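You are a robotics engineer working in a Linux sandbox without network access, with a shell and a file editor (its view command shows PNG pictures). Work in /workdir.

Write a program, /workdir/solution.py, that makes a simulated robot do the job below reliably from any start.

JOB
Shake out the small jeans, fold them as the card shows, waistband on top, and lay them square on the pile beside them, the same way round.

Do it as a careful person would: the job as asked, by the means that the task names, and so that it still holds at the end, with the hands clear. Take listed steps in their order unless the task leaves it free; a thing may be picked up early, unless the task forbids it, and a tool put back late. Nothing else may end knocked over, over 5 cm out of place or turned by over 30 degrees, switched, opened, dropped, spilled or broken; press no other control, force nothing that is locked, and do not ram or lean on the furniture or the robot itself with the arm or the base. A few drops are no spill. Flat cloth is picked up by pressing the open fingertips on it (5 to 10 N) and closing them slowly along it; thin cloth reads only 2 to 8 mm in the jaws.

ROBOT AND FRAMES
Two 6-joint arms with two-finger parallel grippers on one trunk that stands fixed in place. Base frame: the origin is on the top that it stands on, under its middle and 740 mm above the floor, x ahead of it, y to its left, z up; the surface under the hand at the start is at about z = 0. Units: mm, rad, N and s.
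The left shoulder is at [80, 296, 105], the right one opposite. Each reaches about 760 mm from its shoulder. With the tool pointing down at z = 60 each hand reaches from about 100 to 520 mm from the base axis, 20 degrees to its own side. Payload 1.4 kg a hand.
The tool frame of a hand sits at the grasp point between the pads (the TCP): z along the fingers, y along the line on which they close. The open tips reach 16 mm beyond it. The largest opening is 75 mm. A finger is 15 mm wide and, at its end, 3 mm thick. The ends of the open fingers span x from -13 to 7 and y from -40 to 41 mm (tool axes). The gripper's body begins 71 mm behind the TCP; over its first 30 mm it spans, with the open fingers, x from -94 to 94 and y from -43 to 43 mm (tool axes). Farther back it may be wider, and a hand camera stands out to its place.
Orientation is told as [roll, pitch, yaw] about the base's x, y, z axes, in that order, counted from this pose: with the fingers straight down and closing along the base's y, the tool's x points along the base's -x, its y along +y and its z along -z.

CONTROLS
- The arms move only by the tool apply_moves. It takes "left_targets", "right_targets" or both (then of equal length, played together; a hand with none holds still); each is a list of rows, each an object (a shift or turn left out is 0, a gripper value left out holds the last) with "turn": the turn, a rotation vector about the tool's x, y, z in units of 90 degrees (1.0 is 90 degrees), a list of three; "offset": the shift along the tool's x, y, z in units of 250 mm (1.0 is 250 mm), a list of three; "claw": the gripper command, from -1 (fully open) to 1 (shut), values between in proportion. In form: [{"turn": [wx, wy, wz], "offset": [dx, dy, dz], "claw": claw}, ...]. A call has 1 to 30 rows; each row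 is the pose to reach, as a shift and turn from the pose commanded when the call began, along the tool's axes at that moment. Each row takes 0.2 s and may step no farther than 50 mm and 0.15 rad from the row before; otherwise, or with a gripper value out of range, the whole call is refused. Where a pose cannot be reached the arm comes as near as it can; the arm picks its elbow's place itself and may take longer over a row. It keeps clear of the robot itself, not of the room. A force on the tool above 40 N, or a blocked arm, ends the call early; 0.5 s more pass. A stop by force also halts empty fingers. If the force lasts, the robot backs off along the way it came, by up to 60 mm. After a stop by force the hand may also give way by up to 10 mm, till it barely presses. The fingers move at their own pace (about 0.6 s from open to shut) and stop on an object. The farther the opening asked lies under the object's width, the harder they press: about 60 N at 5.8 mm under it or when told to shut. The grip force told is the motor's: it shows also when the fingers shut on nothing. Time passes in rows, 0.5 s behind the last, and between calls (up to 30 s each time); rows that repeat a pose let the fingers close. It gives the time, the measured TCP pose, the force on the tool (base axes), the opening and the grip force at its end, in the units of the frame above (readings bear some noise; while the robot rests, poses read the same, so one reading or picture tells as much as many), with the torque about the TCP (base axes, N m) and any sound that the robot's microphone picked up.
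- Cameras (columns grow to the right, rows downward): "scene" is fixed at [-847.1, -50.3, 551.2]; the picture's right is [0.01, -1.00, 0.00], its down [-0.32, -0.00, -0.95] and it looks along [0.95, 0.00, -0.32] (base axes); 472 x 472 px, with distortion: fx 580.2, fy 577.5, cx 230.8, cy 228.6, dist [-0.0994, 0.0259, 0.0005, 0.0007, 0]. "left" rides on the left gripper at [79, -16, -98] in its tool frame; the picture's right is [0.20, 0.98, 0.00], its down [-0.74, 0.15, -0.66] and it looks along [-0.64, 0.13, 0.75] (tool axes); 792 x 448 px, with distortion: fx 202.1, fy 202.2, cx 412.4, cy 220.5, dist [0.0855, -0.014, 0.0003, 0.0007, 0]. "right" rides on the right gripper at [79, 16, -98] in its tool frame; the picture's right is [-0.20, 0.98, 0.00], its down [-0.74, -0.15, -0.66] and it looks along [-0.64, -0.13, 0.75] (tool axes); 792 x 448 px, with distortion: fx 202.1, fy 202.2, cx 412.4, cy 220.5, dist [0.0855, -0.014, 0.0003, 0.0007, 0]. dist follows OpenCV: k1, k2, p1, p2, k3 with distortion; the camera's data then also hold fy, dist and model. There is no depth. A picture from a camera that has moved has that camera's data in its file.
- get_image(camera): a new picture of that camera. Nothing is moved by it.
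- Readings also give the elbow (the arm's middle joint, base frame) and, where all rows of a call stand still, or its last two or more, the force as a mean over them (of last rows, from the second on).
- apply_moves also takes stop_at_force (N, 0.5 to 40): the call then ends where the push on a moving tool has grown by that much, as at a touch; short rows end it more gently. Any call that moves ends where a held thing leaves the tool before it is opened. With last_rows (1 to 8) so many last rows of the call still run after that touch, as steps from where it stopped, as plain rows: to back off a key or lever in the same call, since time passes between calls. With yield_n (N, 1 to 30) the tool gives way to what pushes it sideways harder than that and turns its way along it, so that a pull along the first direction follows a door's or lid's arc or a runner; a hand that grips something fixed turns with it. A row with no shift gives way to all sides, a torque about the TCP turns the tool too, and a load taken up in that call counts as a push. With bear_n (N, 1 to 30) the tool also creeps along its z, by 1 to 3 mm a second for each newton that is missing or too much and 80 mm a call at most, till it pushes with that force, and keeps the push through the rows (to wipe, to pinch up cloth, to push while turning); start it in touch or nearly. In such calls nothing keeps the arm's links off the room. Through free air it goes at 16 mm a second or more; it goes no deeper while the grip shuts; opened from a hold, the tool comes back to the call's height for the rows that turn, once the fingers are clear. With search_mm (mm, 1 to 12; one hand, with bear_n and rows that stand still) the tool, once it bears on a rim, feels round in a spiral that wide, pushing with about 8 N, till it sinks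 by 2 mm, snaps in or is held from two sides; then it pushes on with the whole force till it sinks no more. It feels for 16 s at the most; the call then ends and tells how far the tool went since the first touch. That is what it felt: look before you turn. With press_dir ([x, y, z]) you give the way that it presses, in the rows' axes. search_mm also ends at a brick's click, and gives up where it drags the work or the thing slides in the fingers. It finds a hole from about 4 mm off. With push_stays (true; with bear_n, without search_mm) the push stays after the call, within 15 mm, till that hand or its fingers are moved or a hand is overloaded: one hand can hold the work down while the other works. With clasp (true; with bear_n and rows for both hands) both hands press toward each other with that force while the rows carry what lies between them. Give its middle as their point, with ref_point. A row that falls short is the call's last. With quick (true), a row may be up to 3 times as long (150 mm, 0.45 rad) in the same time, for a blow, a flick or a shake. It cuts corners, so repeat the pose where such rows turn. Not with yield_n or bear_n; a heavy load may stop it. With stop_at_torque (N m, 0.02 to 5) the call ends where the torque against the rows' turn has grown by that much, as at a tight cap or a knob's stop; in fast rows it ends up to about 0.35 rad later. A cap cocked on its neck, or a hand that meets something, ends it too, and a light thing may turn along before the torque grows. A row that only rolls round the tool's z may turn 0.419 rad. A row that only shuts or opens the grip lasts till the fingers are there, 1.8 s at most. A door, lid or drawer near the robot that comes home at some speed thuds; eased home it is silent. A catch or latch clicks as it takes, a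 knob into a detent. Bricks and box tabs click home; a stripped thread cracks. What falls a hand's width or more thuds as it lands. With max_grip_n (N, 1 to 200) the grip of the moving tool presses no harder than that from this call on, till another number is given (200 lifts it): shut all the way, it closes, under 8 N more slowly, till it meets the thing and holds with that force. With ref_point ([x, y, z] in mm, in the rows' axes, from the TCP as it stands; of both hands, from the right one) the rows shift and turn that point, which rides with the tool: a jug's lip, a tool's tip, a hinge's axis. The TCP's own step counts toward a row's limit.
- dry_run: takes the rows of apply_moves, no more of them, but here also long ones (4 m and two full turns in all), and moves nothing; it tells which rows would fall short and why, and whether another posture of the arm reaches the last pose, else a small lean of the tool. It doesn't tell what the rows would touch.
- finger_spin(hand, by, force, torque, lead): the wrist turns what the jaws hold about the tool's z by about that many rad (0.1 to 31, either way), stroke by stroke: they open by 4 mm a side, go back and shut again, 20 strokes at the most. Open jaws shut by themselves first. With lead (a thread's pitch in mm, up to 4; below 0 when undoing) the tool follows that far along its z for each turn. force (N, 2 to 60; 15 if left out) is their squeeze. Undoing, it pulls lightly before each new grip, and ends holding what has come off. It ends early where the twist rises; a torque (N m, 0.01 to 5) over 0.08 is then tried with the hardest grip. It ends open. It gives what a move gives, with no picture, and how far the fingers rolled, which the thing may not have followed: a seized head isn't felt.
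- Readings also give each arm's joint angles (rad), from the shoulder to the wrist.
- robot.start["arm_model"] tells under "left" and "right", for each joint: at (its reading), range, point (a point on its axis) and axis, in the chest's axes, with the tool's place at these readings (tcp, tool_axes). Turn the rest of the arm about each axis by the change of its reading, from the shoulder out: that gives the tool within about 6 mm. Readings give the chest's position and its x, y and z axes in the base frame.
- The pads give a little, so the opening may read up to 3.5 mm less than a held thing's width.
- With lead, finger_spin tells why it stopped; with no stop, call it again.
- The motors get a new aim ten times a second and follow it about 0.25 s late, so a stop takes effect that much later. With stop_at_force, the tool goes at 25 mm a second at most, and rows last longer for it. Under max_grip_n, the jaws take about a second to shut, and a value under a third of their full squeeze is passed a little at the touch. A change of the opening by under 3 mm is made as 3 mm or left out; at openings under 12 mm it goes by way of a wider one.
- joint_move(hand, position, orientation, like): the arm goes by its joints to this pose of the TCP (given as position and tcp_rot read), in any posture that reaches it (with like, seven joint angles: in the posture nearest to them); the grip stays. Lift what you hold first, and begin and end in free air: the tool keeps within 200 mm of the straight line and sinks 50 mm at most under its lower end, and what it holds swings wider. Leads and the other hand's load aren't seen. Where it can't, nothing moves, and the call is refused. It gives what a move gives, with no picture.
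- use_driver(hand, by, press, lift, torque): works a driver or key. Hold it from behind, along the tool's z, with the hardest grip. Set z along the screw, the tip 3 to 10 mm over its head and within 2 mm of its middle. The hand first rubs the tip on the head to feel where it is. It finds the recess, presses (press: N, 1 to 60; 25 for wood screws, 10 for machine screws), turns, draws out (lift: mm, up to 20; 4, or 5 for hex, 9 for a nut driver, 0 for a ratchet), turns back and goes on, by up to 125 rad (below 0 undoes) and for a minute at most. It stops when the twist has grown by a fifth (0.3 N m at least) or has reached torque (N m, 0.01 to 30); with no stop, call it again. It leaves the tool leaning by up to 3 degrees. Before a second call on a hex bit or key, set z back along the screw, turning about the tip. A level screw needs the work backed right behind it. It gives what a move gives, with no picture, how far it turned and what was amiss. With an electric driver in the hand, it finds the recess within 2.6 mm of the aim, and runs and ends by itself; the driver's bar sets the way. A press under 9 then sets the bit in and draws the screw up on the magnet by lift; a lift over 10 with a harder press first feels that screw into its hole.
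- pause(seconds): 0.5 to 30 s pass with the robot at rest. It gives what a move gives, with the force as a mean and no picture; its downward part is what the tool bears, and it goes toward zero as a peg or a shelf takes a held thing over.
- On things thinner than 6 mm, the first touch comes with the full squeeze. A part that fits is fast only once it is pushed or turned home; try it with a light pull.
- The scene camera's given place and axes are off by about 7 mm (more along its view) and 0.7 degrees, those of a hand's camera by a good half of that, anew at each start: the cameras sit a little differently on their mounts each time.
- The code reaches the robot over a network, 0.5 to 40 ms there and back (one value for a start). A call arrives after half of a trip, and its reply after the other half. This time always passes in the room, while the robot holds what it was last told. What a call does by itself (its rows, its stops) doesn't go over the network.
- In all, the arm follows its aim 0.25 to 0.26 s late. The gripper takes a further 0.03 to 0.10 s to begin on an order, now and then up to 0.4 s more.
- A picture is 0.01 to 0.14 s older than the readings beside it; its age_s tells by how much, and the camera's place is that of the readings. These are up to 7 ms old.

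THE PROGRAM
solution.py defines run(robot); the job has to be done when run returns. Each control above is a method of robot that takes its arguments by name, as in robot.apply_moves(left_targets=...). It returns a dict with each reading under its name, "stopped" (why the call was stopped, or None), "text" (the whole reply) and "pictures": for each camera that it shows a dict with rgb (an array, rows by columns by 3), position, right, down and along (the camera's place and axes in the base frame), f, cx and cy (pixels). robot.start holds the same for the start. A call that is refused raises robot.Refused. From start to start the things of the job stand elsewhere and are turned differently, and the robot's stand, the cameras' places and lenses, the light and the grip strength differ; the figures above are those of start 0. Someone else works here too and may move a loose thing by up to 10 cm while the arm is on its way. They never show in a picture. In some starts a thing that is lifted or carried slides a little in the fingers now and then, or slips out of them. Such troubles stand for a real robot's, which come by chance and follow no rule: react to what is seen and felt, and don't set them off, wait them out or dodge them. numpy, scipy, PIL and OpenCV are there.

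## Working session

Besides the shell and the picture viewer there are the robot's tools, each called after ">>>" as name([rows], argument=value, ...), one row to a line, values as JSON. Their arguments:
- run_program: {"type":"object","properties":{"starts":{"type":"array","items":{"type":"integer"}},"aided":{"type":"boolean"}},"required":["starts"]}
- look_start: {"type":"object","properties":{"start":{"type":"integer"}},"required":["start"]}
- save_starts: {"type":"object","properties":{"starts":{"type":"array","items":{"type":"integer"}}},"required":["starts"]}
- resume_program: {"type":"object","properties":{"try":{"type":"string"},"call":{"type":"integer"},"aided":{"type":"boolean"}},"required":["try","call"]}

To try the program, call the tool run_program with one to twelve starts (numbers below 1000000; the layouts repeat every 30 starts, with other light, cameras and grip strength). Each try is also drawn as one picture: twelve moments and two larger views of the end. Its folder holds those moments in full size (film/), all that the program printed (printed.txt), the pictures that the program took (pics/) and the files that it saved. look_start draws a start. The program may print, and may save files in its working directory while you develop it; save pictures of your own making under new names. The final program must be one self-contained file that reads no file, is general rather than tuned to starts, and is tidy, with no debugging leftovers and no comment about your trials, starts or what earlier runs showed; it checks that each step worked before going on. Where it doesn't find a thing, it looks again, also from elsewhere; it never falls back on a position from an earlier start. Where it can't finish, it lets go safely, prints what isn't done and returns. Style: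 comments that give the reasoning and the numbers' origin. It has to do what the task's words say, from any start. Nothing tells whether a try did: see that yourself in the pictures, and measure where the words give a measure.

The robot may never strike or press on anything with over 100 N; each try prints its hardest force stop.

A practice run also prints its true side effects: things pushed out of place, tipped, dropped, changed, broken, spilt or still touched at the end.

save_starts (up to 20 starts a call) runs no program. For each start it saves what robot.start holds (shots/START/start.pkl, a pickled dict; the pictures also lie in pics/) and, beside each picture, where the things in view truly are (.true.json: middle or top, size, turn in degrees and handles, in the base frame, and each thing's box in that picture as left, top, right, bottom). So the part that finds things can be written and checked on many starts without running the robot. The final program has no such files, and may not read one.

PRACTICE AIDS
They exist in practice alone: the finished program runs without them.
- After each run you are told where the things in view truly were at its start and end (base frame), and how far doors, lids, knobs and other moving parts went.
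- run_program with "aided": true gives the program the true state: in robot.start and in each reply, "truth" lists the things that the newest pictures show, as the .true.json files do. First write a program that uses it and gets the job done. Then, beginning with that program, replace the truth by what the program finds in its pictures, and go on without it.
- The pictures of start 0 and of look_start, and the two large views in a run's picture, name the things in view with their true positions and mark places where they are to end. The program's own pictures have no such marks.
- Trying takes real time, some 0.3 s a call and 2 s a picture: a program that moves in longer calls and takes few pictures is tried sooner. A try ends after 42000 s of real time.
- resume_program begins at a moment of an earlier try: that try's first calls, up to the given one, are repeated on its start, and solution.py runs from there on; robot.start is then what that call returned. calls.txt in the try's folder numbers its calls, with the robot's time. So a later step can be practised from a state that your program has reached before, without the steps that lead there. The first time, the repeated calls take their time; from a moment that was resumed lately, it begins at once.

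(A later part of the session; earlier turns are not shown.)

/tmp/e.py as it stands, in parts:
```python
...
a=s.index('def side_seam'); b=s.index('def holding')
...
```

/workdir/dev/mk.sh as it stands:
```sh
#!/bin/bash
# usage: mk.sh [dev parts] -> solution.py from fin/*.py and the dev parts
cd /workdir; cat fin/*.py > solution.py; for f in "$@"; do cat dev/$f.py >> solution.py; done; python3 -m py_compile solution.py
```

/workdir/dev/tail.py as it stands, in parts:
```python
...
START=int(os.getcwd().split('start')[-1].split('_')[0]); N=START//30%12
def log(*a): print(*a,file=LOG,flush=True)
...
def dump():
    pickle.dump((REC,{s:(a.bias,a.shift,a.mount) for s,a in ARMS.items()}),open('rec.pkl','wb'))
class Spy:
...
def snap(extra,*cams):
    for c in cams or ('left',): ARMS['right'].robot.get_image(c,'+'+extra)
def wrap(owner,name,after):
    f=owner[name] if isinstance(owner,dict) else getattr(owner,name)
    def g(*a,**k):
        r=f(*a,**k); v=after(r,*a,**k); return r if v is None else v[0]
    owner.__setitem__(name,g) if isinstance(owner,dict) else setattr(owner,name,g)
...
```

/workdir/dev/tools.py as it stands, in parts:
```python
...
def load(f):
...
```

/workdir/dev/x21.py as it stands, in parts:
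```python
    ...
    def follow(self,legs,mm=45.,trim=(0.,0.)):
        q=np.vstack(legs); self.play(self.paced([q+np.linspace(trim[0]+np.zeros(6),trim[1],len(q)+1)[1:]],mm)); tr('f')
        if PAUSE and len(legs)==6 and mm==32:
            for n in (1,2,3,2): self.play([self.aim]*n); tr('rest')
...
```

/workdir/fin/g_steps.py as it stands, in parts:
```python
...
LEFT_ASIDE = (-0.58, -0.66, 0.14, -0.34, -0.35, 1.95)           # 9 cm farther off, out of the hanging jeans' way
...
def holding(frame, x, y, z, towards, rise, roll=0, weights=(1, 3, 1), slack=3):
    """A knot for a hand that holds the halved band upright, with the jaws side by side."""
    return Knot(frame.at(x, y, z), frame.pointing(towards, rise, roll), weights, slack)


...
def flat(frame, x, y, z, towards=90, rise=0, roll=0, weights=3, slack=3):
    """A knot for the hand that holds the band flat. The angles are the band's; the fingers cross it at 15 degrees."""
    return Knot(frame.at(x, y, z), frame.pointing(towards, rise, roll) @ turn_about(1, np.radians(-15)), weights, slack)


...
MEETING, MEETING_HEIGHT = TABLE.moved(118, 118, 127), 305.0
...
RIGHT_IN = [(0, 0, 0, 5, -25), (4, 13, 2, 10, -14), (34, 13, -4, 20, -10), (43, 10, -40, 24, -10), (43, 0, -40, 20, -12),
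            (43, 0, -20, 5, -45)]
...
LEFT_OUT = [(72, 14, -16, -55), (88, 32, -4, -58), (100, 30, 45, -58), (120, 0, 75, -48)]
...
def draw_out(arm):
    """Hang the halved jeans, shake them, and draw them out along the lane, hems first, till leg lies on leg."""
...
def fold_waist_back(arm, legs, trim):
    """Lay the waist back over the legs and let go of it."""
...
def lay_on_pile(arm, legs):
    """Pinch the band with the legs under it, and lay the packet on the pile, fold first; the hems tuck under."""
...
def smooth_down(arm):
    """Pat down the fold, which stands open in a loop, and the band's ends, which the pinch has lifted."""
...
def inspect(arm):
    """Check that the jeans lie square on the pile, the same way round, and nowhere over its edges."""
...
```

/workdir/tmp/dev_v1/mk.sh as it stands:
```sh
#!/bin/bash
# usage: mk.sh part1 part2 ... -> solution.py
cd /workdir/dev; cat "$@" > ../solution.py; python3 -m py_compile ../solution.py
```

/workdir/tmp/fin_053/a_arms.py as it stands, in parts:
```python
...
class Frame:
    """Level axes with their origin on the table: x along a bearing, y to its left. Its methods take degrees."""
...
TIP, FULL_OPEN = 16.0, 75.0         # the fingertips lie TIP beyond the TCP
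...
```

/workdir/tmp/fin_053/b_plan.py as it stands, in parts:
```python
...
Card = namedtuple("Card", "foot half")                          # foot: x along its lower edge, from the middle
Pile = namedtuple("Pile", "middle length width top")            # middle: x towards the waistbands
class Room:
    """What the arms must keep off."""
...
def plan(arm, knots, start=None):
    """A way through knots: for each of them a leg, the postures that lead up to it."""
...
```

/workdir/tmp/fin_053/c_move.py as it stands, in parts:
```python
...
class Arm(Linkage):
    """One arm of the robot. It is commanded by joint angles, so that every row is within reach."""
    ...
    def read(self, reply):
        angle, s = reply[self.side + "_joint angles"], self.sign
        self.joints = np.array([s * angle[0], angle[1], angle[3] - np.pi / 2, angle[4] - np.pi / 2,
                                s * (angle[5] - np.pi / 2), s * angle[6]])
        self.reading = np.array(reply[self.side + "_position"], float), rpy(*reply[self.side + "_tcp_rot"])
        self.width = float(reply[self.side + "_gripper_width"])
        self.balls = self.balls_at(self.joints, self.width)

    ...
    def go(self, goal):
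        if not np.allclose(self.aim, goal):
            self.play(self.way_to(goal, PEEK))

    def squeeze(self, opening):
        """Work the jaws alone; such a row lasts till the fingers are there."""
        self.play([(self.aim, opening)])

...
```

```bash
cd /workdir && cat fin/c_move.py fin/f_grip.py && cat dev/x22.py && ls runs | tail -8
```

```text
# ------------------------------------------------------------------ moving
ROW_MM, ROW_RAD = 49.0, 0.147       # just under the longest row allowed
PEEK = 14.0                         # an opening at which the fingers hide little of the hand's picture
STIFFNESS = np.array([80e3, 80e3, 80e3, 10e3, 10e3, 10e3])      # of the soft joints, N mm per rad of lag


class Arm(Linkage):
    """One arm of the robot. It is commanded by joint angles, so that every row is within reach."""

    def __init__(self, robot, room, side):
        super().__init__(side)
        self.robot, self.room, self.other = robot, room, None
        self.read(robot.start)
        self.aim, self.opening = self.joints, FULL_OPEN
        self.sent = self.reading            # the pose that the next rows count from
        self.cast = None                    # how blue the camera shows the bare table
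        self.first_picture = dict(robot.start["pictures"][side], side=side, joints=self.joints)

    def read(self, reply):
        angle, s = reply[self.side + "_joint angles"], self.sign
        self.joints = np.array([s * angle[0], angle[1], angle[3] - np.pi / 2, angle[4] - np.pi / 2,
                                s * (angle[5] - np.pi / 2), s * angle[6]])
        self.reading = np.array(reply[self.side + "_position"], float), rpy(*reply[self.side + "_tcp_rot"])
        self.width = float(reply[self.side + "_gripper_width"])
        self.balls = self.balls_at(self.joints, self.width)

    @property
    def tip(self):
        return self.tip_at(self.joints)

    @property
    def here(self):
        """The knot at which a way from the present aim begins."""
        return Knot(self.tip_at(self.aim), self.pose_at(self.aim)[1], 2, 5)

    def plan(self, knots):
        return plan(self, [self.here] + knots, start=self.aim)[1:]

    def row_sizes(self, q, mm=ROW_MM, rad=ROW_RAD):
        """How many rows each step of a joint path is worth."""
        p, R = self.reading_at(q)
        turns = rotvec(np.swapaxes(R[:-1], 1, 2) @ R[1:])
        return np.maximum(length(np.diff(p, axis=0)) / mm, length(turns) / rad)

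    def paced(self, postures, mm=45.0):
        """Even rows from the present aim through these postures."""
        q = np.vstack([self.aim, *postures])
        fine = np.vstack([q[:1]] + [np.linspace(a, b, 21)[1:] for a, b in zip(q, q[1:])])
        gone = np.r_[0, self.row_sizes(fine, mm, 0.94 * ROW_RAD).cumsum()]
        marks = np.linspace(0, gone[-1], max(int(np.ceil(gone[-1])), 1) + 1)[1:]
        return list(np.stack([np.interp(marks, gone, joint) for joint in fine.T], -1))

    def play(self, goals, quick=False):
        """Go through postures, or pairs of a posture and an opening, a row each; steps too long are split."""
        rows = [np.r_[self.aim, self.opening]]
        for goal in goals:
            goal = np.r_[goal] if isinstance(goal, tuple) else np.r_[goal, rows[-1][6]]
            before = np.r_[rows[-1][:6], goal[6]]
            size = 8 * self.row_sizes(np.linspace(before[:6], goal[:6], 9)).max() / (3 if quick else 1)
            rows += list(np.linspace(before, goal, max(int(np.ceil(size)), 1) + 1)[1:])
        rows = np.array(rows[1:])
        while len(rows):        # a call takes 30 rows, and its turns are ambiguous from half a turn on
            turned = length(rotvec(self.sent[1].T @ self.reading_at(rows[:30, :6])[1]))
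            n = np.argmax(np.r_[turned > 2.7, True])
            done = self.send(rows[:n], quick)
            rows = rows[done:]
            if done < n:
                return self.play([(row[:6], row[6]) for row in rows], quick)

    def send(self, rows, quick):
        """One call. Returns how many of its rows were done."""
        p0, R0 = self.sent
        targets = [{"offset": (R0.T @ (p - p0) / 250).tolist(), "turn": (rotvec(R0.T @ R) / (np.pi / 2)).tolist(),
                    "claw": float(np.clip(1 - 2 * opening / FULL_OPEN, -1, 1))}
                   for p, R, opening in zip(*self.reading_at(rows[:, :6]), rows[:, 6])]
        reply = self.robot.apply_moves(**{self.side + "_targets": targets}, **({"quick": True} if quick else {}))
        self.read(reply)
        # A row that the robot cuts short ends the call; the rest can follow if the hand is still near its way.
        early = re.search(r"row (\d+)", reply["stopped"] or reply["text"].partition("out of reach")[2])
        done = int(early[1]) if early else len(rows)
        self.aim, self.opening = rows[done - 1, :6], rows[done - 1, 6]
        self.sent = self.reading_at(self.aim)
        fault = reply["stopped"] or (early and length(self.tip - self.tip_at(self.aim)) > 70 and "out of reach")
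        if not fault:
            return done
        self.aim, self.sent = self.joints, self.reading
        if "held thing left" in fault:      # also said of cloth that merely gives way; the jaws' width will tell
            return done - 1
        raise Trouble("the %s arm was stopped (%s)" % (self.side, fault))

    def follow(self, legs, mm=45.0, trim=(0.0, 0.0)):
        """Go along the legs of a way at so many mm a row. The trim (see settle) changes evenly on the way."""
        q = np.vstack(legs)
        self.play(self.paced([q + np.linspace(trim[0] + np.zeros(6), trim[1], len(q) + 1)[1:]], mm))

    def way_to(self, goal, opening, floor=85.0):
        """Rows of a free way to a posture, with the fingers over floor (the heap is 75 mm high)."""
        return [(q, opening) for q in self.paced(free_way(self, self.aim, np.asarray(goal, float), floor))]

    def go(self, goal):
        if not np.allclose(self.aim, goal):
            self.play(self.way_to(goal, PEEK))

    def squeeze(self, opening):
        """Work the jaws alone; such a row lasts till the fingers are there."""
        self.play([(self.aim, opening)])

    def settle(self, tries=2):
        """The soft joints rest off their aim: aim beyond till they read what was asked. Returns that trim."""
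        wanted = self.aim
        for _ in range(tries):
            if length(self.tip - self.tip_at(wanted)) > 2.0:
                self.play([self.aim + 0.85 * (wanted - self.joints)] * 2)
        return self.aim - wanted

    def pressing(self, q, force):
        """The aim at which a hand that rests in this posture pushes down with this force."""
        levers = (self.tip_at(q + 1e-4 * np.eye(6)) - self.tip_at(q))[:, 2] / 1e-4
        return np.clip(q - force * levers / STIFFNESS, Q_LOW - 0.04, Q_HIGH + 0.04)

    def picture(self):
        """A new picture, with the camera's pose corrected by what is known of the arm's bias."""
        pic = dict(self.robot.get_image(camera=self.side)["pictures"][self.side], side=self.side, joints=self.joints)
        return dict(corrected(self, pic, 0.0, 0.0, self.mount), cast=self.cast)


# ------------------------------------------------------------------ gripping
# A way to pinch cloth off the table. One fingertip presses on it at the spot, at this height, and stays there. The
# other begins an opening away along the spot's x, lower by drop (tilting the tool by up to so many degrees), and
# sweeps the cloth in. The hand stands still once the jaws are a bunch apart. hand turns the tool about the grip.
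Grip = namedtuple("Grip", "spot height opening drop tilt bunch force hand")


def jaws(grip, width, above=0.0, weights=100.0, slack=0.5, tilt=None):
    """The knot for a grip's jaws at this width."""
    if tilt is None:
        tilt = min(np.degrees(np.arcsin(min(grip.drop / width, 1.0))), grip.tilt)
    turn = grip.spot.closing(0, -tilt)
    return Knot(grip.spot.at(0, 0, grip.height + above) + turn[:, 1] * width / 2, turn @ grip.hand, weights, slack)


def closing(grip):
    """Openings and knots that shut a grip slowly; the fingers trail their order by 3 mm."""
    return [(w, jaws(grip, max(w + 3, grip.bunch))) for w in np.r_[np.arange(grip.opening - 8, 0, -8.0), 0.0, 0.0]]


def touch_down(arm, q, force):
    """From just above a posture, come down to it and press. Returns the trim found on the way."""
    trim = arm.settle()
    arm.play([arm.shifted(q, 10 * UP) + trim, q + trim, arm.pressing(q + trim, force - 1)])
    return trim


def stroke(arm, postures, openings, force):
    """Work the jaws while the fingertips press. A slight wiggle keeps each row from waiting for the fingers."""
    arm.play([(arm.pressing(arm.shifted(q, 0.7 * (-1) ** k * arm.pose_at(q)[1][:, 0]), force), opening)
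              for k, (q, opening) in enumerate(zip(postures, openings))])


def lifting(grip):
    return [jaws(grip, grip.bunch, 5, 30, 1), jaws(grip, grip.bunch, 45, 5, 2)]


def pinch(arm, grip, chart, then, thickness=1.5):
    """Make a grip and return the way on, up and through the knots then.

    Returns None if the cloth has left its place in the chart, or if the jaws don't get this thickness of it.
    """
    down = [jaws(grip, grip.opening, *how) for how in ((85, (4, 1, 1), 4), (40, 20, 1), (0, 60, 1))]
    way = plan(arm, down + lifting(grip) + then)
    openings, knots = zip(*closing(grip))
    q = steer(arm, [jaws(grip, grip.opening), *knots], way[2][-1])
    arm.play(arm.way_to(way[0][-1], PEEK, 70.0))
    if changed(chart, Chart(arm.picture(), chart.height), grip.spot.origin) > 0.08:
        return None
    arm.play([(way[1][-1], grip.opening)] + [arm.shifted(q[0], 22 * UP)] * 2)
    trim = touch_down(arm, q[0], grip.force)
    stroke(arm, q[1:] + trim, openings, grip.force)
    if arm.width > thickness:
        return way[3:]
    # Back the way the jaws came: opened on the spot, a finger might slide under the cloth and hook it.
    arm.play([(arm.shifted(q[0] + trim, up * UP), 40) for up in (8, 14, 40, 70)])
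    return None


def leaving(knot, opening=FULL_OPEN):
    """Knots for let_go: the hand gives way upward, draws the fingers out along themselves so that they drag nothing, and rises."""
    _, across, along = knot.turn.T
    tip = knot.tip + across * np.sign(across[2]) * (FULL_OPEN - opening) / 2
    return [Knot(tip - back * along + up * UP, knot.turn, weights, slack)
            for back, up, weights, slack in ((0, 5, 3, 1.5), (20, 8, 3, 2), (75, 17, 3, 2), (75, 75, 0.3, 6))]


def let_go(arm, way, opening):
    """Open as far as there is room under the lower finger; then the upper one opens fully, or the cloth might wedge."""
    arm.play([(arm.shifted(arm.aim, 5 * UP), opening)] * 2 + [(way[0][-1], FULL_OPEN)] * 3)
    arm.follow(way[1:], 27)


def check_hold(arm):
    if arm.width < 1.2:     # shut on nothing, the jaws read 0; one layer of denim reads 2
        raise Trouble("the jeans slipped out of the hand")


def shake(arm):
    """Two quick dips of a hand's breadth drop the creases out of what hangs from the hand."""
    high, low = arm.aim, arm.shifted(arm.aim, -70 * UP)
    arm.play([low, low, high, high] * 2 + [high] * 2, quick=True)
    check_hold(arm)




def restore(robot):
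    D=pickle.load(open(f'/workdir/tmp/res_{START}.pkl','rb')); spy=Spy(robot); spy.start=dict(robot.start,pictures={s:D['lens'] for s in('left','right')})
    room=Room(); L,R=Arm(spy,room,'left'),Arm(spy,room,'right'); L.other,R.other=R,L
    R.bias,R.shift,R.mount,R.cast=D['cal']; L.bias,L.shift,L.mount,L.cast=D['lcal']; R.read(robot.start); L.read(robot.start)
    room.card=Card(Frame(*D['card']),230.); room.pile=Pile(Frame(*D['pile']),240,186,D['top']); return L,R
wrap(Arm,'squeeze',lambda r,a,w:(print('SQ',a.side,w,a.width),snap('sq','left','right'))[3:] or None)
def run(robot):
    L,R=restore(robot); L.opening=PEEK; R.opening=0.; R.aim=R.shifted(R.joints,5*UP); R.sent=R.reading_at(R.aim); print('w',R.width); snap('up','left','right')
    print('hoist',hoist(R),R.width); snap('hang','right','scene')
    print('flat',grip_flat(R,L),R.width); snap('end','left','right'); dump()
058_start3577
058_start3608
058_start3639
058_start3670
058_start3701
059_start3453
060_start3453
061_start3453
```

```bash
cd /workdir && dev/mk.sh && cmp solution.py tmp/clean_057.py && echo same && sed -n 60,95p runs/058_start3453/calls.txt | cut -c1-200; cat dev/h3.py; cat dev/i7.py
```

```text
same
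60 101.0 s apply_moves
61 103.1 s apply_moves
62 108.8 s apply_moves
63 110.8 s apply_moves
64 114.4 s apply_moves
65 115.3 s apply_moves
66 116.2 s apply_moves
67 120.1 s apply_moves
68 121.8 s apply_moves
69 122.9 s apply_moves
70 124.7 s apply_moves
71 126.8 s apply_moves
72 127.8 s apply_moves
73 129.7 s apply_moves
74 131.8 s apply_moves
75 133.5 s apply_moves
76 134.4 s apply_moves
77 136.4 s apply_moves
78 137.9 s apply_moves
79 140.8 s apply_moves
80 143.4 s apply_moves
81 146.0 s apply_moves
82 147.6 s apply_moves
83 152.3 s apply_moves
84 154.6 s apply_moves
85 154.6 s get_image
86 156.8 s apply_moves
87 161.4 s apply_moves
88 164.0 s apply_moves
89 165.5 s apply_moves
90 170.3 s apply_moves
91 172.6 s apply_moves
92 172.6 s get_image
93 174.8 s apply_moves
94 179.4 s apply_moves
95 182.0 s apply_moves
# clean run: calibrated end view with the pile's true outline; sizes and edge offsets
exec(open('/workdir/dev/cl.py').read())
def joints_of(a,p,q0):
    f=lambda q:np.r_[a.camera_on(*a.reading_at(q))[0]-p['position'],200*(a.camera_on(*a.reading_at(q))[1]-axes_of(p)).ravel()]
    return least_squares(f,q0).x
def cal(T):
    fn=T.d.replace('runs/','tmp/cal_')+'.pkl'; a=Linkage('right')
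    if os.path.exists(fn): a.bias,a.shift,a.mount,a.cast=pickle.load(open(fn,'rb')); return a
    f=T.d+'/pics/000_right.png'; p0={k:np.array(v) if isinstance(v,list) else v for k,v in json.load(open(f[:-3]+'json')).items()}; p0=dict(p0,rgb=cv2.imread(f)[:,:,::-1].copy(),side='right')
    P=[p0]+[T.pic(i) for i in range(4)]
    for p,q in zip(P,[np.array([0,.4,-.3,-.14,0,0])]+RIGHT_VIEWS): p['joints']=joints_of(a,p,np.array(q))
    calibrate(a,P); pickle.dump((a.bias,a.shift,a.mount,a.cast),open(fn,'wb')); return a
def true_pic(T,a,i):
    p=T.pic(i); p['joints']=joints_of(a,p,np.array(RIGHT_VIEWS[1])); return dict(corrected(a,p,0.,0.,a.mount),cast=a.cast)
if __name__=='__main__':
  run=sys.argv[1]; ims=[]; S=1.4
  for st in sys.argv[2:] or starts(run):
    T=Clean(run,st); a=cal(T); T.room.card=Card(TABLE.moved(380,400),230.); T.room.pile=None
    pile=find_pile(T.room,true_pic(T,a,T.after),T.pile.origin,69.); T.room.pile=pile; p=true_pic(T,a,-1)
    pts=nearest(patches(T.room,Chart(p,100.).denim),pile.middle.origin); x,y=pile.middle.of(pts); F=find_packet(T.room,p)
    print(st,'pile',I(*T.pile.of(pile.middle.origin),np.degrees(pile.middle.angle-T.pile.angle),pile.length,pile.width),'packet x',I(np.percentile(x,[.2,99.8])),'y',I(np.percentile(y,[.2,99.8])),'box',I(box(pts)[1:]),'turn',I(np.degrees(F.angle-pile.middle.angle)))
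    im=view(p,pile.middle.moved(0,0,180),(-165,165),(-130,130),100,S)
    for g,c in((0,(0,255,0)),(25,(0,0,255))): cv2.rectangle(im,(int((165-120-g)*S),int((130-93-g)*S)),(int((165+120+g)*S),int((130+93+g)*S)),c,1)
    cv2.rectangle(im,(int((165-95)*S),int((130-68)*S)),(int((165+95)*S),int((130+68)*S)),(0,0,255),1)
    ims.append((im,st))
  sheet(ims,4)
exec(open('/workdir/dev/cl.py').read())
T=Clean(sys.argv[1],sys.argv[2]); print(T.sides,T.drags)
sheet([(cv2.convertScaleAbs(cv2.resize(T.pic(i)['rgb'][:,:,::-1],None,fx=.75,fy=.75),alpha=1.3),i) for i in range(12,T.after)],3,'b')
```

```bash
cd /workdir && cat > dev/x24.py <<'EOF'


def restore(robot):
    D=pickle.load(open(f'/workdir/tmp/res_{START}.pkl','rb')); spy=Spy(robot); spy.start=dict(robot.start,pictures={s:D['lens'] for s in('left','right')})
    room=Room(); L,R=Arm(spy,room,'left'),Arm(spy,room,'right'); L.other,R.other=R,L
    R.bias,R.shift,R.mount,R.cast=D['cal']; L.bias,L.shift,L.mount,L.cast=D['lcal']; R.read(robot.start); L.read(robot.start)
    room.card=Card(Frame(*D['card']),230.); room.pile=Pile(Frame(*D['pile']),240,186,D['top']); return L,R
wrap(Arm,'squeeze',lambda r,a,w:(print('SQ',a.side,w,a.width),snap('sq','left','right'))[3:] or None)
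def run(robot):
    V=int(open('/workdir/tmp/variant').read())
    left,right=restore(robot); left.opening=right.opening=0.; band,z=MEETING,MEETING_HEIGHT
    way = right.plan([flat(band, x, y, z + up, towards, 5, roll, 20, 1) for x, y, up, towards, roll in RIGHT_IN])
    if V==1:
        right.squeeze(FULL_OPEN)
        right.follow([leg[-1:] for leg in (way[3],way[2],way[1],way[2],way[3],way[4])],14)
        right.squeeze(0)
    left.squeeze(20)
    left.follow(left.plan([holding(band, x, y, z + up, 180, rise, 0, 2, 2) for x, y, up, rise in LEFT_OUT]), 25)
    right.follow(way[-1:]); left.go(LEFT_ASIDE); snap('end','left','right')
    try: print(draw_out(right))
    except Trouble as t: print(t)
    dump()
EOF
echo 0 > tmp/variant; dev/mk.sh tail x24
```

```text
(no output)
```

>>> resume_program(try="058_start3453", call=75, aided=true)

```text
start 3453: the program ran to its end; ended at 255 s after 77 calls; force stops 0; side effects: kid jeans is still touched; picture: runs/062_start3453/film.png
truly, at the start (base frame, mm): small jeans middle [235.0, -140.0, 19.0], its own corners (two of the hem, then the upper outer ends) [[274.0, -428.0, 10.0], [332.0, -155.0, 5.0], [322.0, -161.0, 8.0], [221.0, -99.0, 2.0]], the middle of its top edge [300.0, -68.0, 3.0], 39% lying open; folded small jeans middle [494.0, -481.0, 64.0], turned -45.0 degrees; folded small jeans middle [484.0, -484.0, 39.0], turned -44.0 degrees; folded small jeans middle [495.0, -481.0, 13.0], turned -46.0 degrees; jeans folding card middle [386.0, 21.0, 133.0], turned -43.0 degrees
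truly, at the end (base frame, mm): small jeans middle [118.0, 106.0, 371.0], its own corners (two of the hem, then the upper outer ends) [[112.0, 110.0, 59.0], [79.0, 47.0, 61.0], [65.0, 118.0, 663.0], [62.0, 132.0, 647.0]], the middle of its top edge [106.0, 178.0, 602.0], 8% lying open; jeans folding card middle [391.0, 28.0, 133.0], turned -42.0 degrees
SQ left 20 19.9
the legs would not lie on each other
```

```bash
cd /workdir && echo 1 > tmp/variant; grep -E "SEE find_legs" runs/062_start3453/log.txt
```

```text
SEE find_legs (F[128, 8]@-8 214 bool)
SEE find_legs (F[119, 27]@-10 192 bool)
SEE find_legs (F[133, 49]@-13 188 bool)
SEE find_legs (F[107, 27]@-9 184 bool)
SEE find_legs (F[127, 21]@-7 184 bool)
SEE find_legs (F[114, 29]@-10 183 bool)
```

>>> resume_program(try="058_start3453", call=75, aided=true)

```text
start 3453: the program ran to its end; ended at 217 s after 60 calls; force stops 0; side effects: kid jeans is still touched; picture: runs/063_start3453/film.png
truly, at the start (base frame, mm): small jeans middle [235.0, -140.0, 19.0], its own corners (two of the hem, then the upper outer ends) [[274.0, -428.0, 10.0], [332.0, -155.0, 5.0], [322.0, -161.0, 8.0], [221.0, -99.0, 2.0]], the middle of its top edge [300.0, -68.0, 3.0], 39% lying open; folded small jeans middle [494.0, -481.0, 64.0], turned -45.0 degrees; folded small jeans middle [484.0, -484.0, 39.0], turned -44.0 degrees; folded small jeans middle [495.0, -481.0, 13.0], turned -46.0 degrees; jeans folding card middle [386.0, 21.0, 133.0], turned -43.0 degrees
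truly, at the end (base frame, mm): small jeans middle [356.0, -206.0, 58.0], its own corners (two of the hem, then the upper outer ends) [[146.0, -19.0, 10.0], [226.0, -54.0, 1.0], [446.0, -292.0, 256.0], [438.0, -272.0, 250.0]], the middle of its top edge [484.0, -209.0, 209.0], 36% lying open; folded small jeans middle [494.0, -481.0, 64.0], turned -45.0 degrees; folded small jeans middle [484.0, -484.0, 39.0], turned -44.0 degrees; folded small jeans middle [495.0, -481.0, 13.0], turned -46.0 degrees; jeans folding card middle [391.0, 28.0, 133.0], turned -42.0 degrees
SQ right 75.0 74.5
SQ right 0 5.1
SQ left 20 19.9
(<<run_path>.Frame object at 0x7fca33e608d0>, array([-0.0022018 ,  0.01080342, -0.02133607, -0.00617004, -0.00834933,
       -0.01150642]))
```

```bash
cd /workdir; grep -E "SEE find_legs|^PIC" runs/063_start3453/log.txt | cut -c1-200; ls runs/063_start3453/pics | grep png | head -40; grep -n "def sheet" -A12 dev/*.py | head -30
```

```text
PIC 0 run+sq left tip [93, 151, 265] w 74.5 [[4, 236, 5], [73, 107, 1], [121, 125, 317], [107, 117, 320], [54, 206, 305]] top 321.0
PIC 1 run+sq right tip [93, 151, 265] w 74.5 [[4, 236, 5], [73, 107, 1], [121, 125, 317], [107, 117, 320], [54, 206, 305]] top 321.0
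PIC 2 run+f left tip [89, 149, 265] w 74.5 [[4, 236, 5], [73, 107, 1], [121, 125, 317], [107, 117, 320], [54, 206, 305]] top 321.0
PIC 3 run+sq left tip [93, 153, 266] w 5.1 [[4, 236, 5], [73, 107, 1], [120, 120, 316], [107, 117, 319], [52, 206, 305]] top 320.0
PIC 4 run+sq right tip [93, 153, 266] w 5.1 [[4, 236, 5], [73, 107, 1], [120, 120, 316], [107, 117, 319], [52, 206, 305]] top 320.0
PIC 5 run+sq left tip [93, 153, 266] w 5.1 [[4, 236, 5], [73, 107, 1], [118, 120, 314], [106, 117, 317], [56, 209, 300]] top 317.0
PIC 6 run+sq right tip [93, 153, 266] w 5.1 [[4, 236, 5], [73, 107, 1], [118, 120, 313], [106, 117, 317], [57, 209, 300]] top 317.0
PIC 7 run+f left tip [91, 152, 269] w 5.1 [[4, 236, 5], [73, 107, 1], [93, 98, 307], [78, 94, 299], [18, 146, 258]] top 307.0
PIC 8 run+end left tip [91, 152, 269] w 5.1 [[4, 236, 5], [73, 107, 1], [93, 98, 307], [78, 94, 299], [20, 143, 255]] top 307.0
PIC 9 run+end right tip [91, 152, 269] w 5.1 [[4, 236, 5], [73, 107, 1], [93, 98, 307], [78, 94, 299], [20, 143, 256]] top 307.0
PIC 10 draw_out+f left tip [19, 172, 630] w 5.1 [[64, 167, 54], [40, 84, 61], [-35, 124, 656], [-47, 136, 648], [-50, 214, 616]] top 659.0
PIC 11 draw_out+hang left tip [23, 169, 638] w 5.1 [[57, 135, 62], [82, 88, 70], [-31, 120, 664], [-44, 132, 657], [-49, 204, 619]] top 668.0
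PIC 12 draw_out+hang scene tip [23, 169, 638] w 5.1 [[59, 135, 62], [82, 88, 70], [-31, 120, 664], [-44, 132, 657], [-48, 206, 621]] top 668.0
PIC 13 draw_out+f left tip [532, 115, 198] w 4.7 [[129, 74, 14], [209, 73, 1], [515, 83, 258], [498, 91, 254], [486, 169, 210]] top 258.0
PIC 14 draw_out left tip [532, 115, 198] w 4.7 [[129, 74, 14], [209, 73, 1], [516, 82, 258], [498, 91, 254], [487, 169, 211]] top 258.0
SEE find_legs (F[117, 18]@-10 169 bool)
PIC 15 draw_out+f left tip [23, 200, 623] w 4.7 [[-3, 143, 48], [43, 121, 54], [-18, 151, 654], [-33, 158, 644], [-54, 228, 604]] top 655.0
PIC 16 draw_out+hang left tip [22, 200, 630] w 4.7 [[34, 137, 55], [79, 119, 62], [-18, 150, 661], [-33, 156, 651], [-55, 226, 611]] top 662.0
PIC 17 draw_out+hang scene tip [22, 200, 630] w 4.7 [[35, 138, 55], [78, 119, 62], [-18, 151, 661], [-33, 156, 651], [-55, 229, 614]] top 662.0
PIC 18 draw_out+f left tip [533, 141, 198] w 4.7 [[133, 93, 11], [214, 111, 1], [518, 107, 257], [499, 115, 252], [483, 192, 211]] top 257.0
PIC 19 draw_out left tip [533, 141, 198] w 4.7 [[133, 93, 11], [214, 111, 1], [518, 107, 257], [499, 115, 252], [484, 193, 212]] top 257.0
SEE find_legs (F[126, 52]@-9 152 bool)
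PIC 20 draw_out+f left tip [24, 204, 622] w 4.7 [[21, 142, 46], [71, 141, 52], [-3, 151, 655], [-18, 153, 644], [-57, 214, 603]] top 655.0
PIC 21 draw_out+hang left tip [26, 199, 627] w 4.7 [[50, 138, 52], [95, 138, 57], [0, 147, 660], [-16, 148, 649], [-54, 206, 606]] top 660.0
PIC 22 draw_out+hang scene tip [26, 199, 627] w 4.7 [[51, 139, 51], [95, 139, 57], [0, 147, 660], [-16, 148, 649], [-55, 209, 609]] top 660.0
PIC 23 draw_out+f left tip [536, 143, 199] w 4.7 [[148, 95, 9], [231, 131, 1], [523, 108, 257], [502, 116, 253], [483, 190, 211]] top 257.0
PIC 24 draw_out left tip [536, 143, 199] w 4.7 [[148, 95, 9], [231, 131, 1], [523, 108, 257], [502, 116, 253], [486, 192, 213]] top 257.0
SEE find_legs (F[142, 72]@-12 141 bool)
PIC 25 draw_out+f left tip [25, 199, 632] w 4.7 [[-20, 160, 54], [18, 135, 58], [-40, 163, 657], [-50, 177, 646], [-37, 247, 610]] top 661.0
PIC 26 draw_out+hang left tip [30, 193, 640] w 4.7 [[33, 130, 62], [75, 124, 67], [-33, 157, 666], [-42, 171, 655], [-31, 242, 621]] top 669.0
PIC 27 draw_out+hang scene tip [30, 193, 640] w 4.7 [[33, 130, 62], [75, 123, 68], [-33, 157, 666], [-42, 171, 655], [-31, 243, 623]] top 669.0
PIC 28 draw_out+f left tip [538, 140, 196] w 4.7 [[117, 90, 10], [198, 122, 1], [522, 109, 256], [502, 117, 250], [489, 194, 208]] top 256.0
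PIC 29 draw_out left tip [538, 140, 196] w 4.7 [[117, 90, 10], [198, 122, 1], [522, 109, 256], [502, 117, 250], [490, 194, 209]] top 256.0
SEE find_legs (F[111, 61]@-9 137 bool)
102_left.png
103_right.png
105_left.png
108_left.png
109_right.png
111_left.png
112_right.png
115_left.png
118_left.png
119_right.png
121_left.png
123_left.png
124_scene.png
127_left.png
130_left.png
133_left.png
136_left.png
137_scene.png
140_left.png
142_left.png
146_left.png
148_left.png
149_scene.png
152_left.png
154_left.png
158_left.png
160_left.png
161_scene.png
164_left.png
166_left.png
dev/an.py:35:def sheet(ims,k,name='a'):
dev/an.py-36-    for im,t in ims: cv2.putText(im,str(t),(3,13),0,.45,(0,0,255),1)
dev/an.py-37-    ims=[i for i,_ in ims]; ims+=[ims[0]*0]*(-len(ims)%k); cv2.imwrite(f'/workdir/tmp/{name}.png',np.vstack([np.hstack(ims[i:i+k]) for i in range(0,len(ims),k)]))
dev/an.py-38-
dev/an.py-39-def find_packet(room, pic):
dev/an.py-40-    """Axes at the middle of the packet that lies on the pile, from a picture taken above it.
dev/an.py-41-
dev/an.py-42-    Being higher, the packet hides the pile's edges at both ends and on the far side; those three edges are its own.
dev/an.py-43-    """
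dev/an.py-44-    pile = room.pile
dev/an.py-45-    points = nearest(patches(room, Chart(pic, pile.top + 36).denim), pile.middle.origin)
dev/an.py-46-    x, y = pile.middle.of(points)
dev/an.py-47-    across, along, near = np.arange(-55, 46, 10), np.arange(-90, 91, 10), np.sign(pile.middle.of(pic["position"])[1])
```

```bash
cd /workdir && cat > dev/j1.py <<'EOF'
import cv2,glob,sys,numpy as np,re
def pics(d): return sorted([f for f in glob.glob(f'/workdir/runs/{d}/pics/*.png') if not f.split('/')[-1].startswith('000')],key=lambda f:int(f.split('/')[-1].split('_')[0]))
ims=[]
for a in sys.argv[2:]:
    d,ks=a.split(':'); P=pics(d)
    for k in ks.split(','):
        im=cv2.convertScaleAbs(cv2.resize(cv2.imread(P[int(k)]),(594,336)),alpha=1.3); cv2.putText(im,d[:3]+' '+k,(3,13),0,.5,(0,0,255),1); ims.append(im)
k=int(sys.argv[1]); ims+=[ims[0]*0]*(-len(ims)%k); cv2.imwrite('/workdir/tmp/a.png',np.vstack([np.hstack(ims[i:i+k]) for i in range(0,len(ims),k)]))
EOF
ls runs/063_start3453/pics/*.png | wc -l; ls runs/062_start3453/pics/*.png | wc -l; grep -c ^PIC runs/062_start3453/log.txt; python3 dev/j1.py 3 062_start3453:0,1,3 063_start3453:0,1,2,3,4,8,14,24,29
```

```text
30
36
36
```

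View /workdir/tmp/a.png

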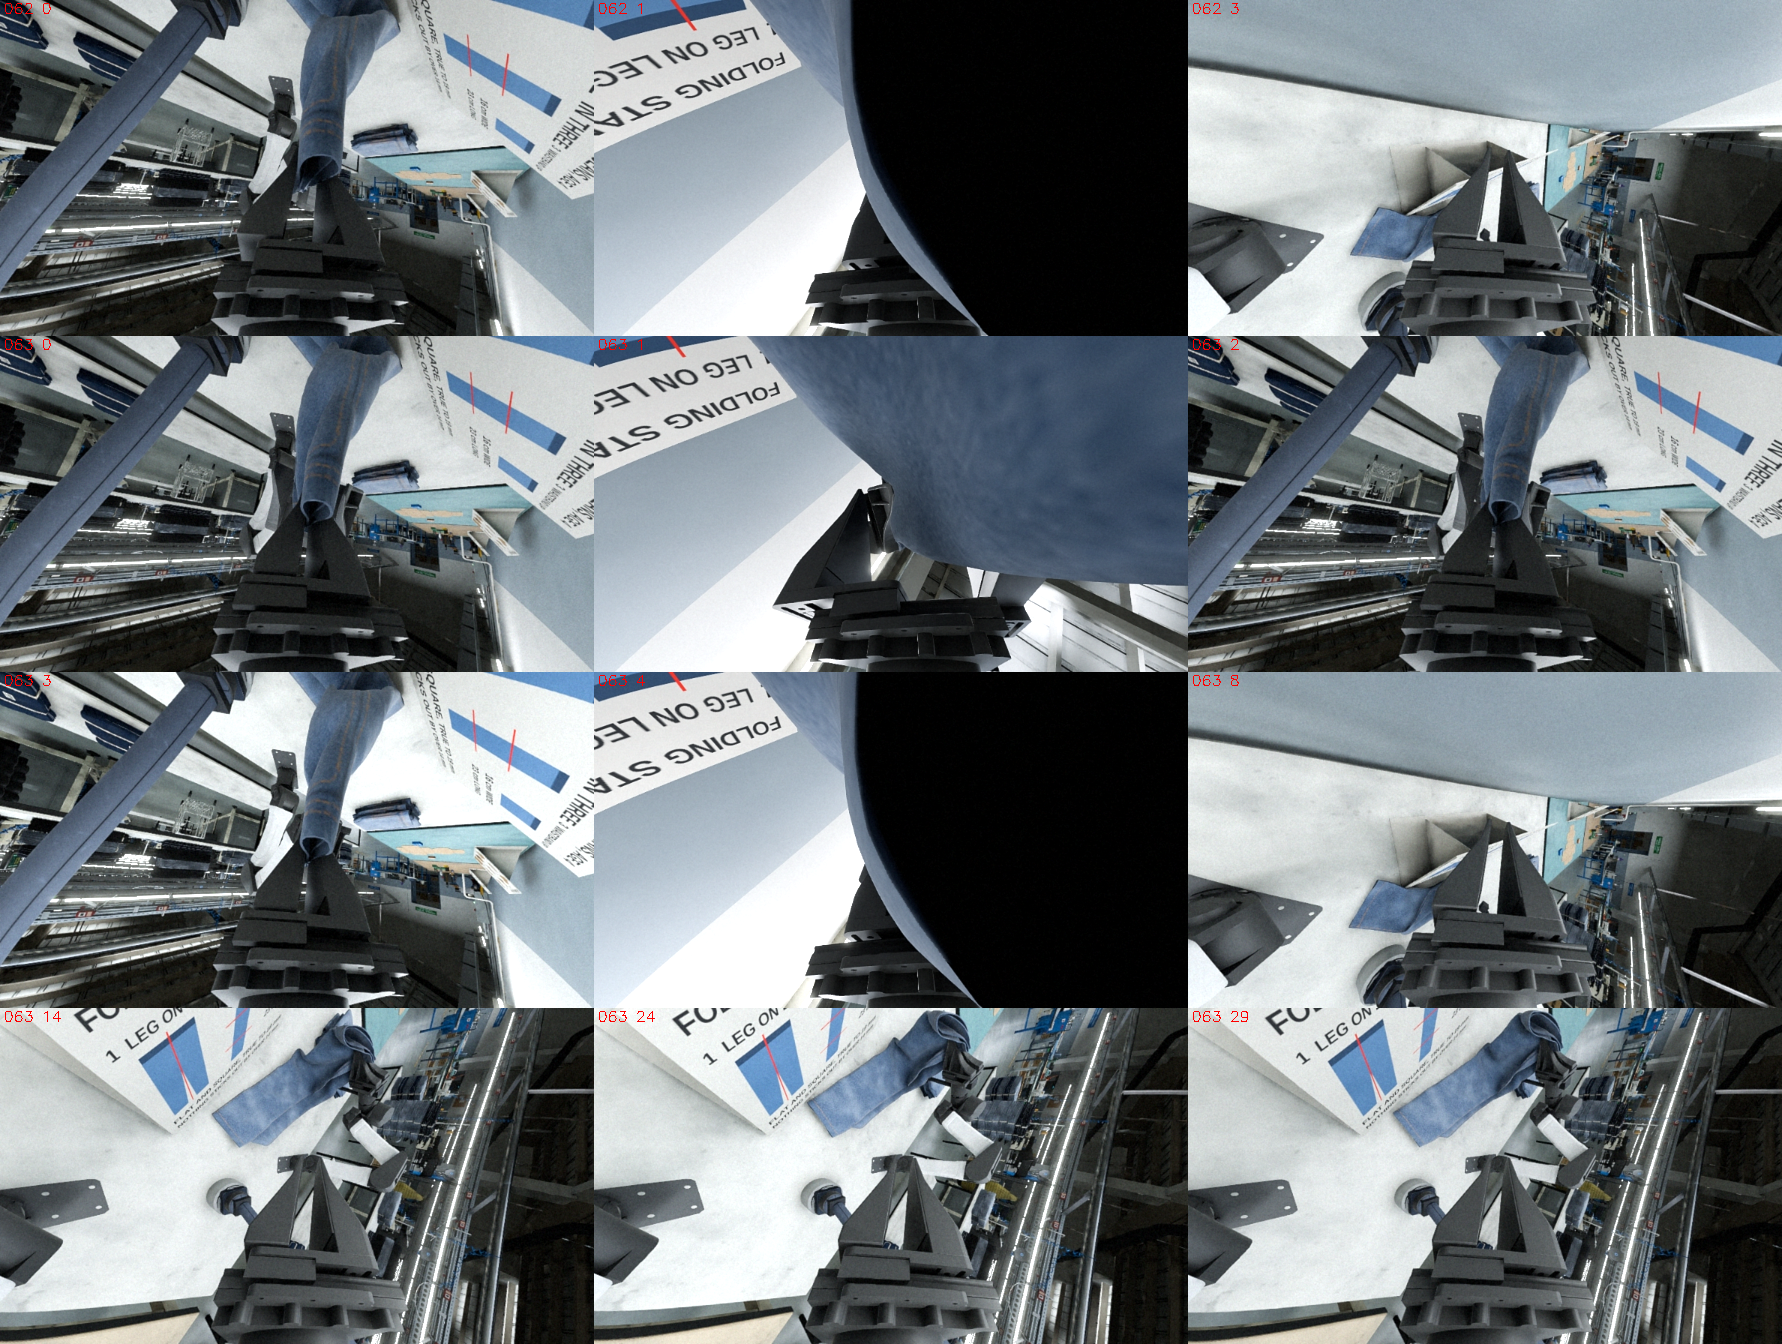

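```bash
cd /workdir && cat > dev/j2.py <<'EOF'
import pickle,glob,sys,numpy as np,re
exec(open('/workdir/tmp/clean_057.py').read())
def I(*v): return np.round(np.hstack(v)).astype(int).tolist()
for d in sorted(sum([glob.glob(f'/workdir/runs/{r}_*') for r in sys.argv[1:]],[])):
    REC=pickle.load(open(d+'/rec.pkl','rb'))[0]
    r=[r for r in REC if r['tag']=='draw_out+hang' and r['truth']]
    if not r: continue
    r=r[0]; t=r['truth']; W=re.findall(r'find_legs \(\S+ \S+ (\S+)',open(d+'/log.txt').read())
    print(d[14:],r['width'],[I(r['turn'].T@(np.array(k)-r['tip'])) for k in t['own_corners'][2:]+[t['neck']]],'hemz',I([k[2]-r['tip'][2] for k in t['own_corners'][:2]]),W)
EOF
python3 dev/j2.py 047 049 052 062 063
```

```text
047_start119 5.0 [[-77, 7, -35], [-69, 26, -17], [-28, 72, 22]] hemz [-572, -568] ['121']
047_start134 5.0 [[-74, 17, -26], [-65, 22, -28], [-37, 82, 34]] hemz [-591, -561] ['141', '151', '154', '130']
047_start1403 6.2 [[-72, 16, -24], [-44, 29, 1], [-34, 55, 58]] hemz [-592, -583] ['135', '140', '144', '134']
047_start1444 4.5 [[-70, 11, -27], [-67, 21, -25], [-34, 43, 68]] hemz [-588, -587] ['138', '132']
047_start1475 7.0 [[-72, 12, -27], [-59, 32, -21], [-41, 75, 30]] hemz [-585, -584] ['135', '136', '139']
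047_start165 4.5 [[-73, 17, -31], [-72, 26, -29], [-49, 78, 29]] hemz [-576, -573] ['141', '130']
047_start221 5.0 [[-64, 9, -36], [-56, 17, -34], [-20, 60, 43]] hemz [-596, -586] ['124']
047_start287 5.3 [[-56, 9, -27], [-58, 11, -41], [-30, 53, 49]] hemz [-598, -593] ['113', '112']
047_start294 5.0 [[-68, 16, -22], [-62, 28, -14], [-27, 59, 55]] hemz [-577, -582] ['138', '142', '137']
047_start48 6.7 [[-69, 12, -23], [-61, 32, -10], [-15, 85, 25]] hemz [-574, -569] ['125']
047_start797 5.0 [[-69, 10, -27], [-64, 25, -16], [-23, 89, 4]] hemz [-579, -564] ['122']
047_start86 6.1 [[-67, 13, -29], [-54, 26, -22], [-26, 64, 42]] hemz [-591, -583] ['117']
049_start1330 5.0 [[-68, 15, -29], [-62, 30, -13], [-24, 70, 44]] hemz [-586, -569] ['125']
049_start1403 5.3 [[-65, 19, -22], [-55, 23, -21], [-20, 62, 56]] hemz [-595, -588] ['117']
049_start1475 4.6 [[-75, 11, -39], [-67, 21, -32], [-35, 70, 34]] hemz [-594, -587] ['128', '127']
049_start1500 4.3 [[-65, 11, -31], [-60, 41, -20], [-22, 71, 50]] hemz [-565, -582] ['131', '121']
049_start1531 4.5 [[-65, 8, -46], [-62, 14, -21], [-41, 56, 31]] hemz [-587, -582] ['127']
049_start1593 4.6 [[-84, 15, -33], [-71, 34, -20], [-25, 77, 26]] hemz [-542, -562] ['118']
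049_start165 4.5 [[-70, 20, -30], [-60, 25, -22], [-35, 80, 28]] hemz [-592, -580] ['129']
049_start1779 4.8 [[-63, 12, -25], [-54, 18, -18], [-27, 80, 11]] hemz [-592, -581] ['126']
049_start1841 5.0 [[-62, 8, -37], [-54, 15, -42], [-20, 55, 46]] hemz [-601, -591] ['117']
049_start221 4.4 [[-73, 12, -33], [-64, 25, -15], [-24, 72, 29]] hemz [-585, -577] ['124']
049_start48 4.6 [[-59, 10, -17], [-52, 21, -12], [-21, 84, 15]] hemz [-585, -568] ['126']
049_start797 4.3 [[-67, 11, -37], [-68, 17, -22], [13, -37, -38]] hemz [-582, -565] ['119']
052_start1872 5.0 [[-69, 15, -32], [-64, 29, -28], [-23, 90, 11]] hemz [-579, -567] ['172', '143', '139']
052_start1903 4.4 [[-71, 3, -32], [-64, 7, -40], [-35, 82, 4]] hemz [-585, -566] ['117', '116']
052_start1934 4.3 [[-68, 13, -26], [-61, 28, -9], [-24, 87, 23]] hemz [-591, -579] ['131']
052_start1965 4.6 [[-68, 19, -34], [-55, 25, -21], [-26, 63, 44]] hemz [-596, -587] ['124']
052_start1996 4.8 [[-70, 12, -25], [-57, 15, -24], [-39, 82, 18]] hemz [-585, -568] ['121']
052_start2027 4.6 [[-66, 3, -35], [-59, 9, -41], [-31, 66, 31]] hemz [-601, -584] ['117']
052_start2058 6.0 [[-63, 15, -12], [-56, 24, -15], [-26, 83, 34]] hemz [-590, -582] ['129']
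052_start2089 4.4 [[-74, 25, -26], [-66, 41, -12], [-25, 90, 25]] hemz [-589, -578] ['130']
052_start2120 4.9 [[-68, 13, -32], [-57, 31, -18], [-18, 63, 40]] hemz [-558, -578] ['160', '135']
052_start2151 4.3 [[-67, 13, -29], [-64, 23, -24], [-27, 80, 28]] hemz [-585, -571] ['119', '119']
052_start2182 4.5 [[-66, 20, -26], [-64, 31, -4], [-23, 74, 41]] hemz [-585, -581] ['130', '137', '142', '143']
052_start2213 7.0 [[-66, 16, -28], [-53, 19, -20], [-32, 69, 42]] hemz [-601, -590] ['119', '129']
062_start3453 6.6 [[-73, 12, -23], [-71, 30, -16], [-24, 70, 39]] hemz [-574, -569] ['214', '192', '188', '184', '184', '183']
063_start3453 5.1 [[-73, 12, -24], [-73, 27, -14], [-25, 70, 37]] hemz [-576, -568] ['169', '152', '141', '137']
```

```bash
cd /workdir && python3 - <<'EOF'
s=open('dev/x24.py').read()
s=s.replace("    left.squeeze(20)\n","    if V==2:\n        right.squeeze(FULL_OPEN); right.squeeze(0)\n    left.squeeze(20)\n")
s=s.replace("    try: print(draw_out(right))\n","    try:\n        legs,trim=draw_out(right); fold_waist_back(right,legs,trim); lay_on_pile(right,legs); smooth_down(right); inspect(right)\n")
s=s.replace("    except Trouble as t: print(t)\n","    except Trouble as t: print(t)\n")
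s=s.replace("    left.squeeze(20)\n","    if right.width>6: return dump()\n    left.squeeze(20)\n")
open('dev/x24.py','w').write(s)
EOF
echo 2 > tmp/variant; dev/mk.sh tail x24
```

```text
(no output)
```

>>> resume_program(try="058_start3453", call=75, aided=true)

```text
start 3453: the program ran to its end; ended at 317 s after 117 calls; force stops 0; side effects: none; picture: runs/064_start3453/film.png
truly, at the start (base frame, mm): small jeans middle [235.0, -140.0, 19.0], its own corners (two of the hem, then the upper outer ends) [[274.0, -428.0, 10.0], [332.0, -155.0, 5.0], [322.0, -161.0, 8.0], [221.0, -99.0, 2.0]], the middle of its top edge [300.0, -68.0, 3.0], 39% lying open; folded small jeans middle [494.0, -481.0, 64.0], turned -45.0 degrees; folded small jeans middle [484.0, -484.0, 39.0], turned -44.0 degrees; folded small jeans middle [495.0, -481.0, 13.0], turned -46.0 degrees; jeans folding card middle [386.0, 21.0, 133.0], turned -43.0 degrees
truly, at the end (base frame, mm): small jeans middle [503.0, -477.0, 94.0], its own corners (two of the hem, then the upper outer ends) [[433.0, -495.0, 84.0], [403.0, -506.0, 79.0], [537.0, -367.0, 107.0], [542.0, -375.0, 92.0]], the middle of its top edge [617.0, -439.0, 116.0], 21% lying open; folded small jeans middle [494.0, -481.0, 64.0], turned -45.0 degrees; folded small jeans middle [484.0, -484.0, 39.0], turned -44.0 degrees; folded small jeans middle [495.0, -481.0, 13.0], turned -46.0 degrees; jeans folding card middle [391.0, 28.0, 133.0], turned -42.0 degrees
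SQ right 75.0 74.5
SQ right 0 4.7
SQ left 20 19.9
```

```bash
cd /workdir; grep -E "SEE find_legs" runs/064_start3453/log.txt; n=$(grep -c ^PIC runs/064_start3453/log.txt); grep ^PIC runs/064_start3453/log.txt | awk '{print $2,$3,$4}' | tail -22 | tr '\n' ';'; k=$(grep "^PIC [0-9]* draw_out left" runs/064_start3453/log.txt | tail -1 | awk '{print $2}'); m=$(grep "^PIC [0-9]* lay_on_pile.look_at_jeans" runs/064_start3453/log.txt | tail -1 | awk '{print $2}'); python3 dev/j1.py 3 064_start3453:$k,$m,$((n-1))
```

```text
SEE find_legs (F[119, 22]@-12 195 bool)
SEE find_legs (F[126, 39]@-12 176 bool)
SEE find_legs (F[131, 51]@-13 165 bool)
SEE find_legs (F[110, 42]@-11 161 bool)
SEE find_legs (F[126, 60]@-9 169 bool)
SEE find_legs (F[117, 63]@-11 167 bool)
30 draw_out+hang left;31 draw_out+hang scene;32 draw_out+f left;33 draw_out left;34 draw_out+f left;35 draw_out+hang left;36 draw_out+hang scene;37 draw_out+f left;38 draw_out left;39 fold_waist_back+f left;40 fold_waist_back+f left;41 fold_waist_back.let_go+f left;42 fold_waist_back+free left;43 lay_on_pile.look_at_pile right;44 lay_on_pile.look_at_jeans right;45 lay_on_pile.pinch right;46 lay_on_pile.pinch+shut right;47 lay_on_pile+f left;48 lay_on_pile+f left;49 lay_on_pile.let_go+f left;50 lay_on_pile+free left;51 inspect right;
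```

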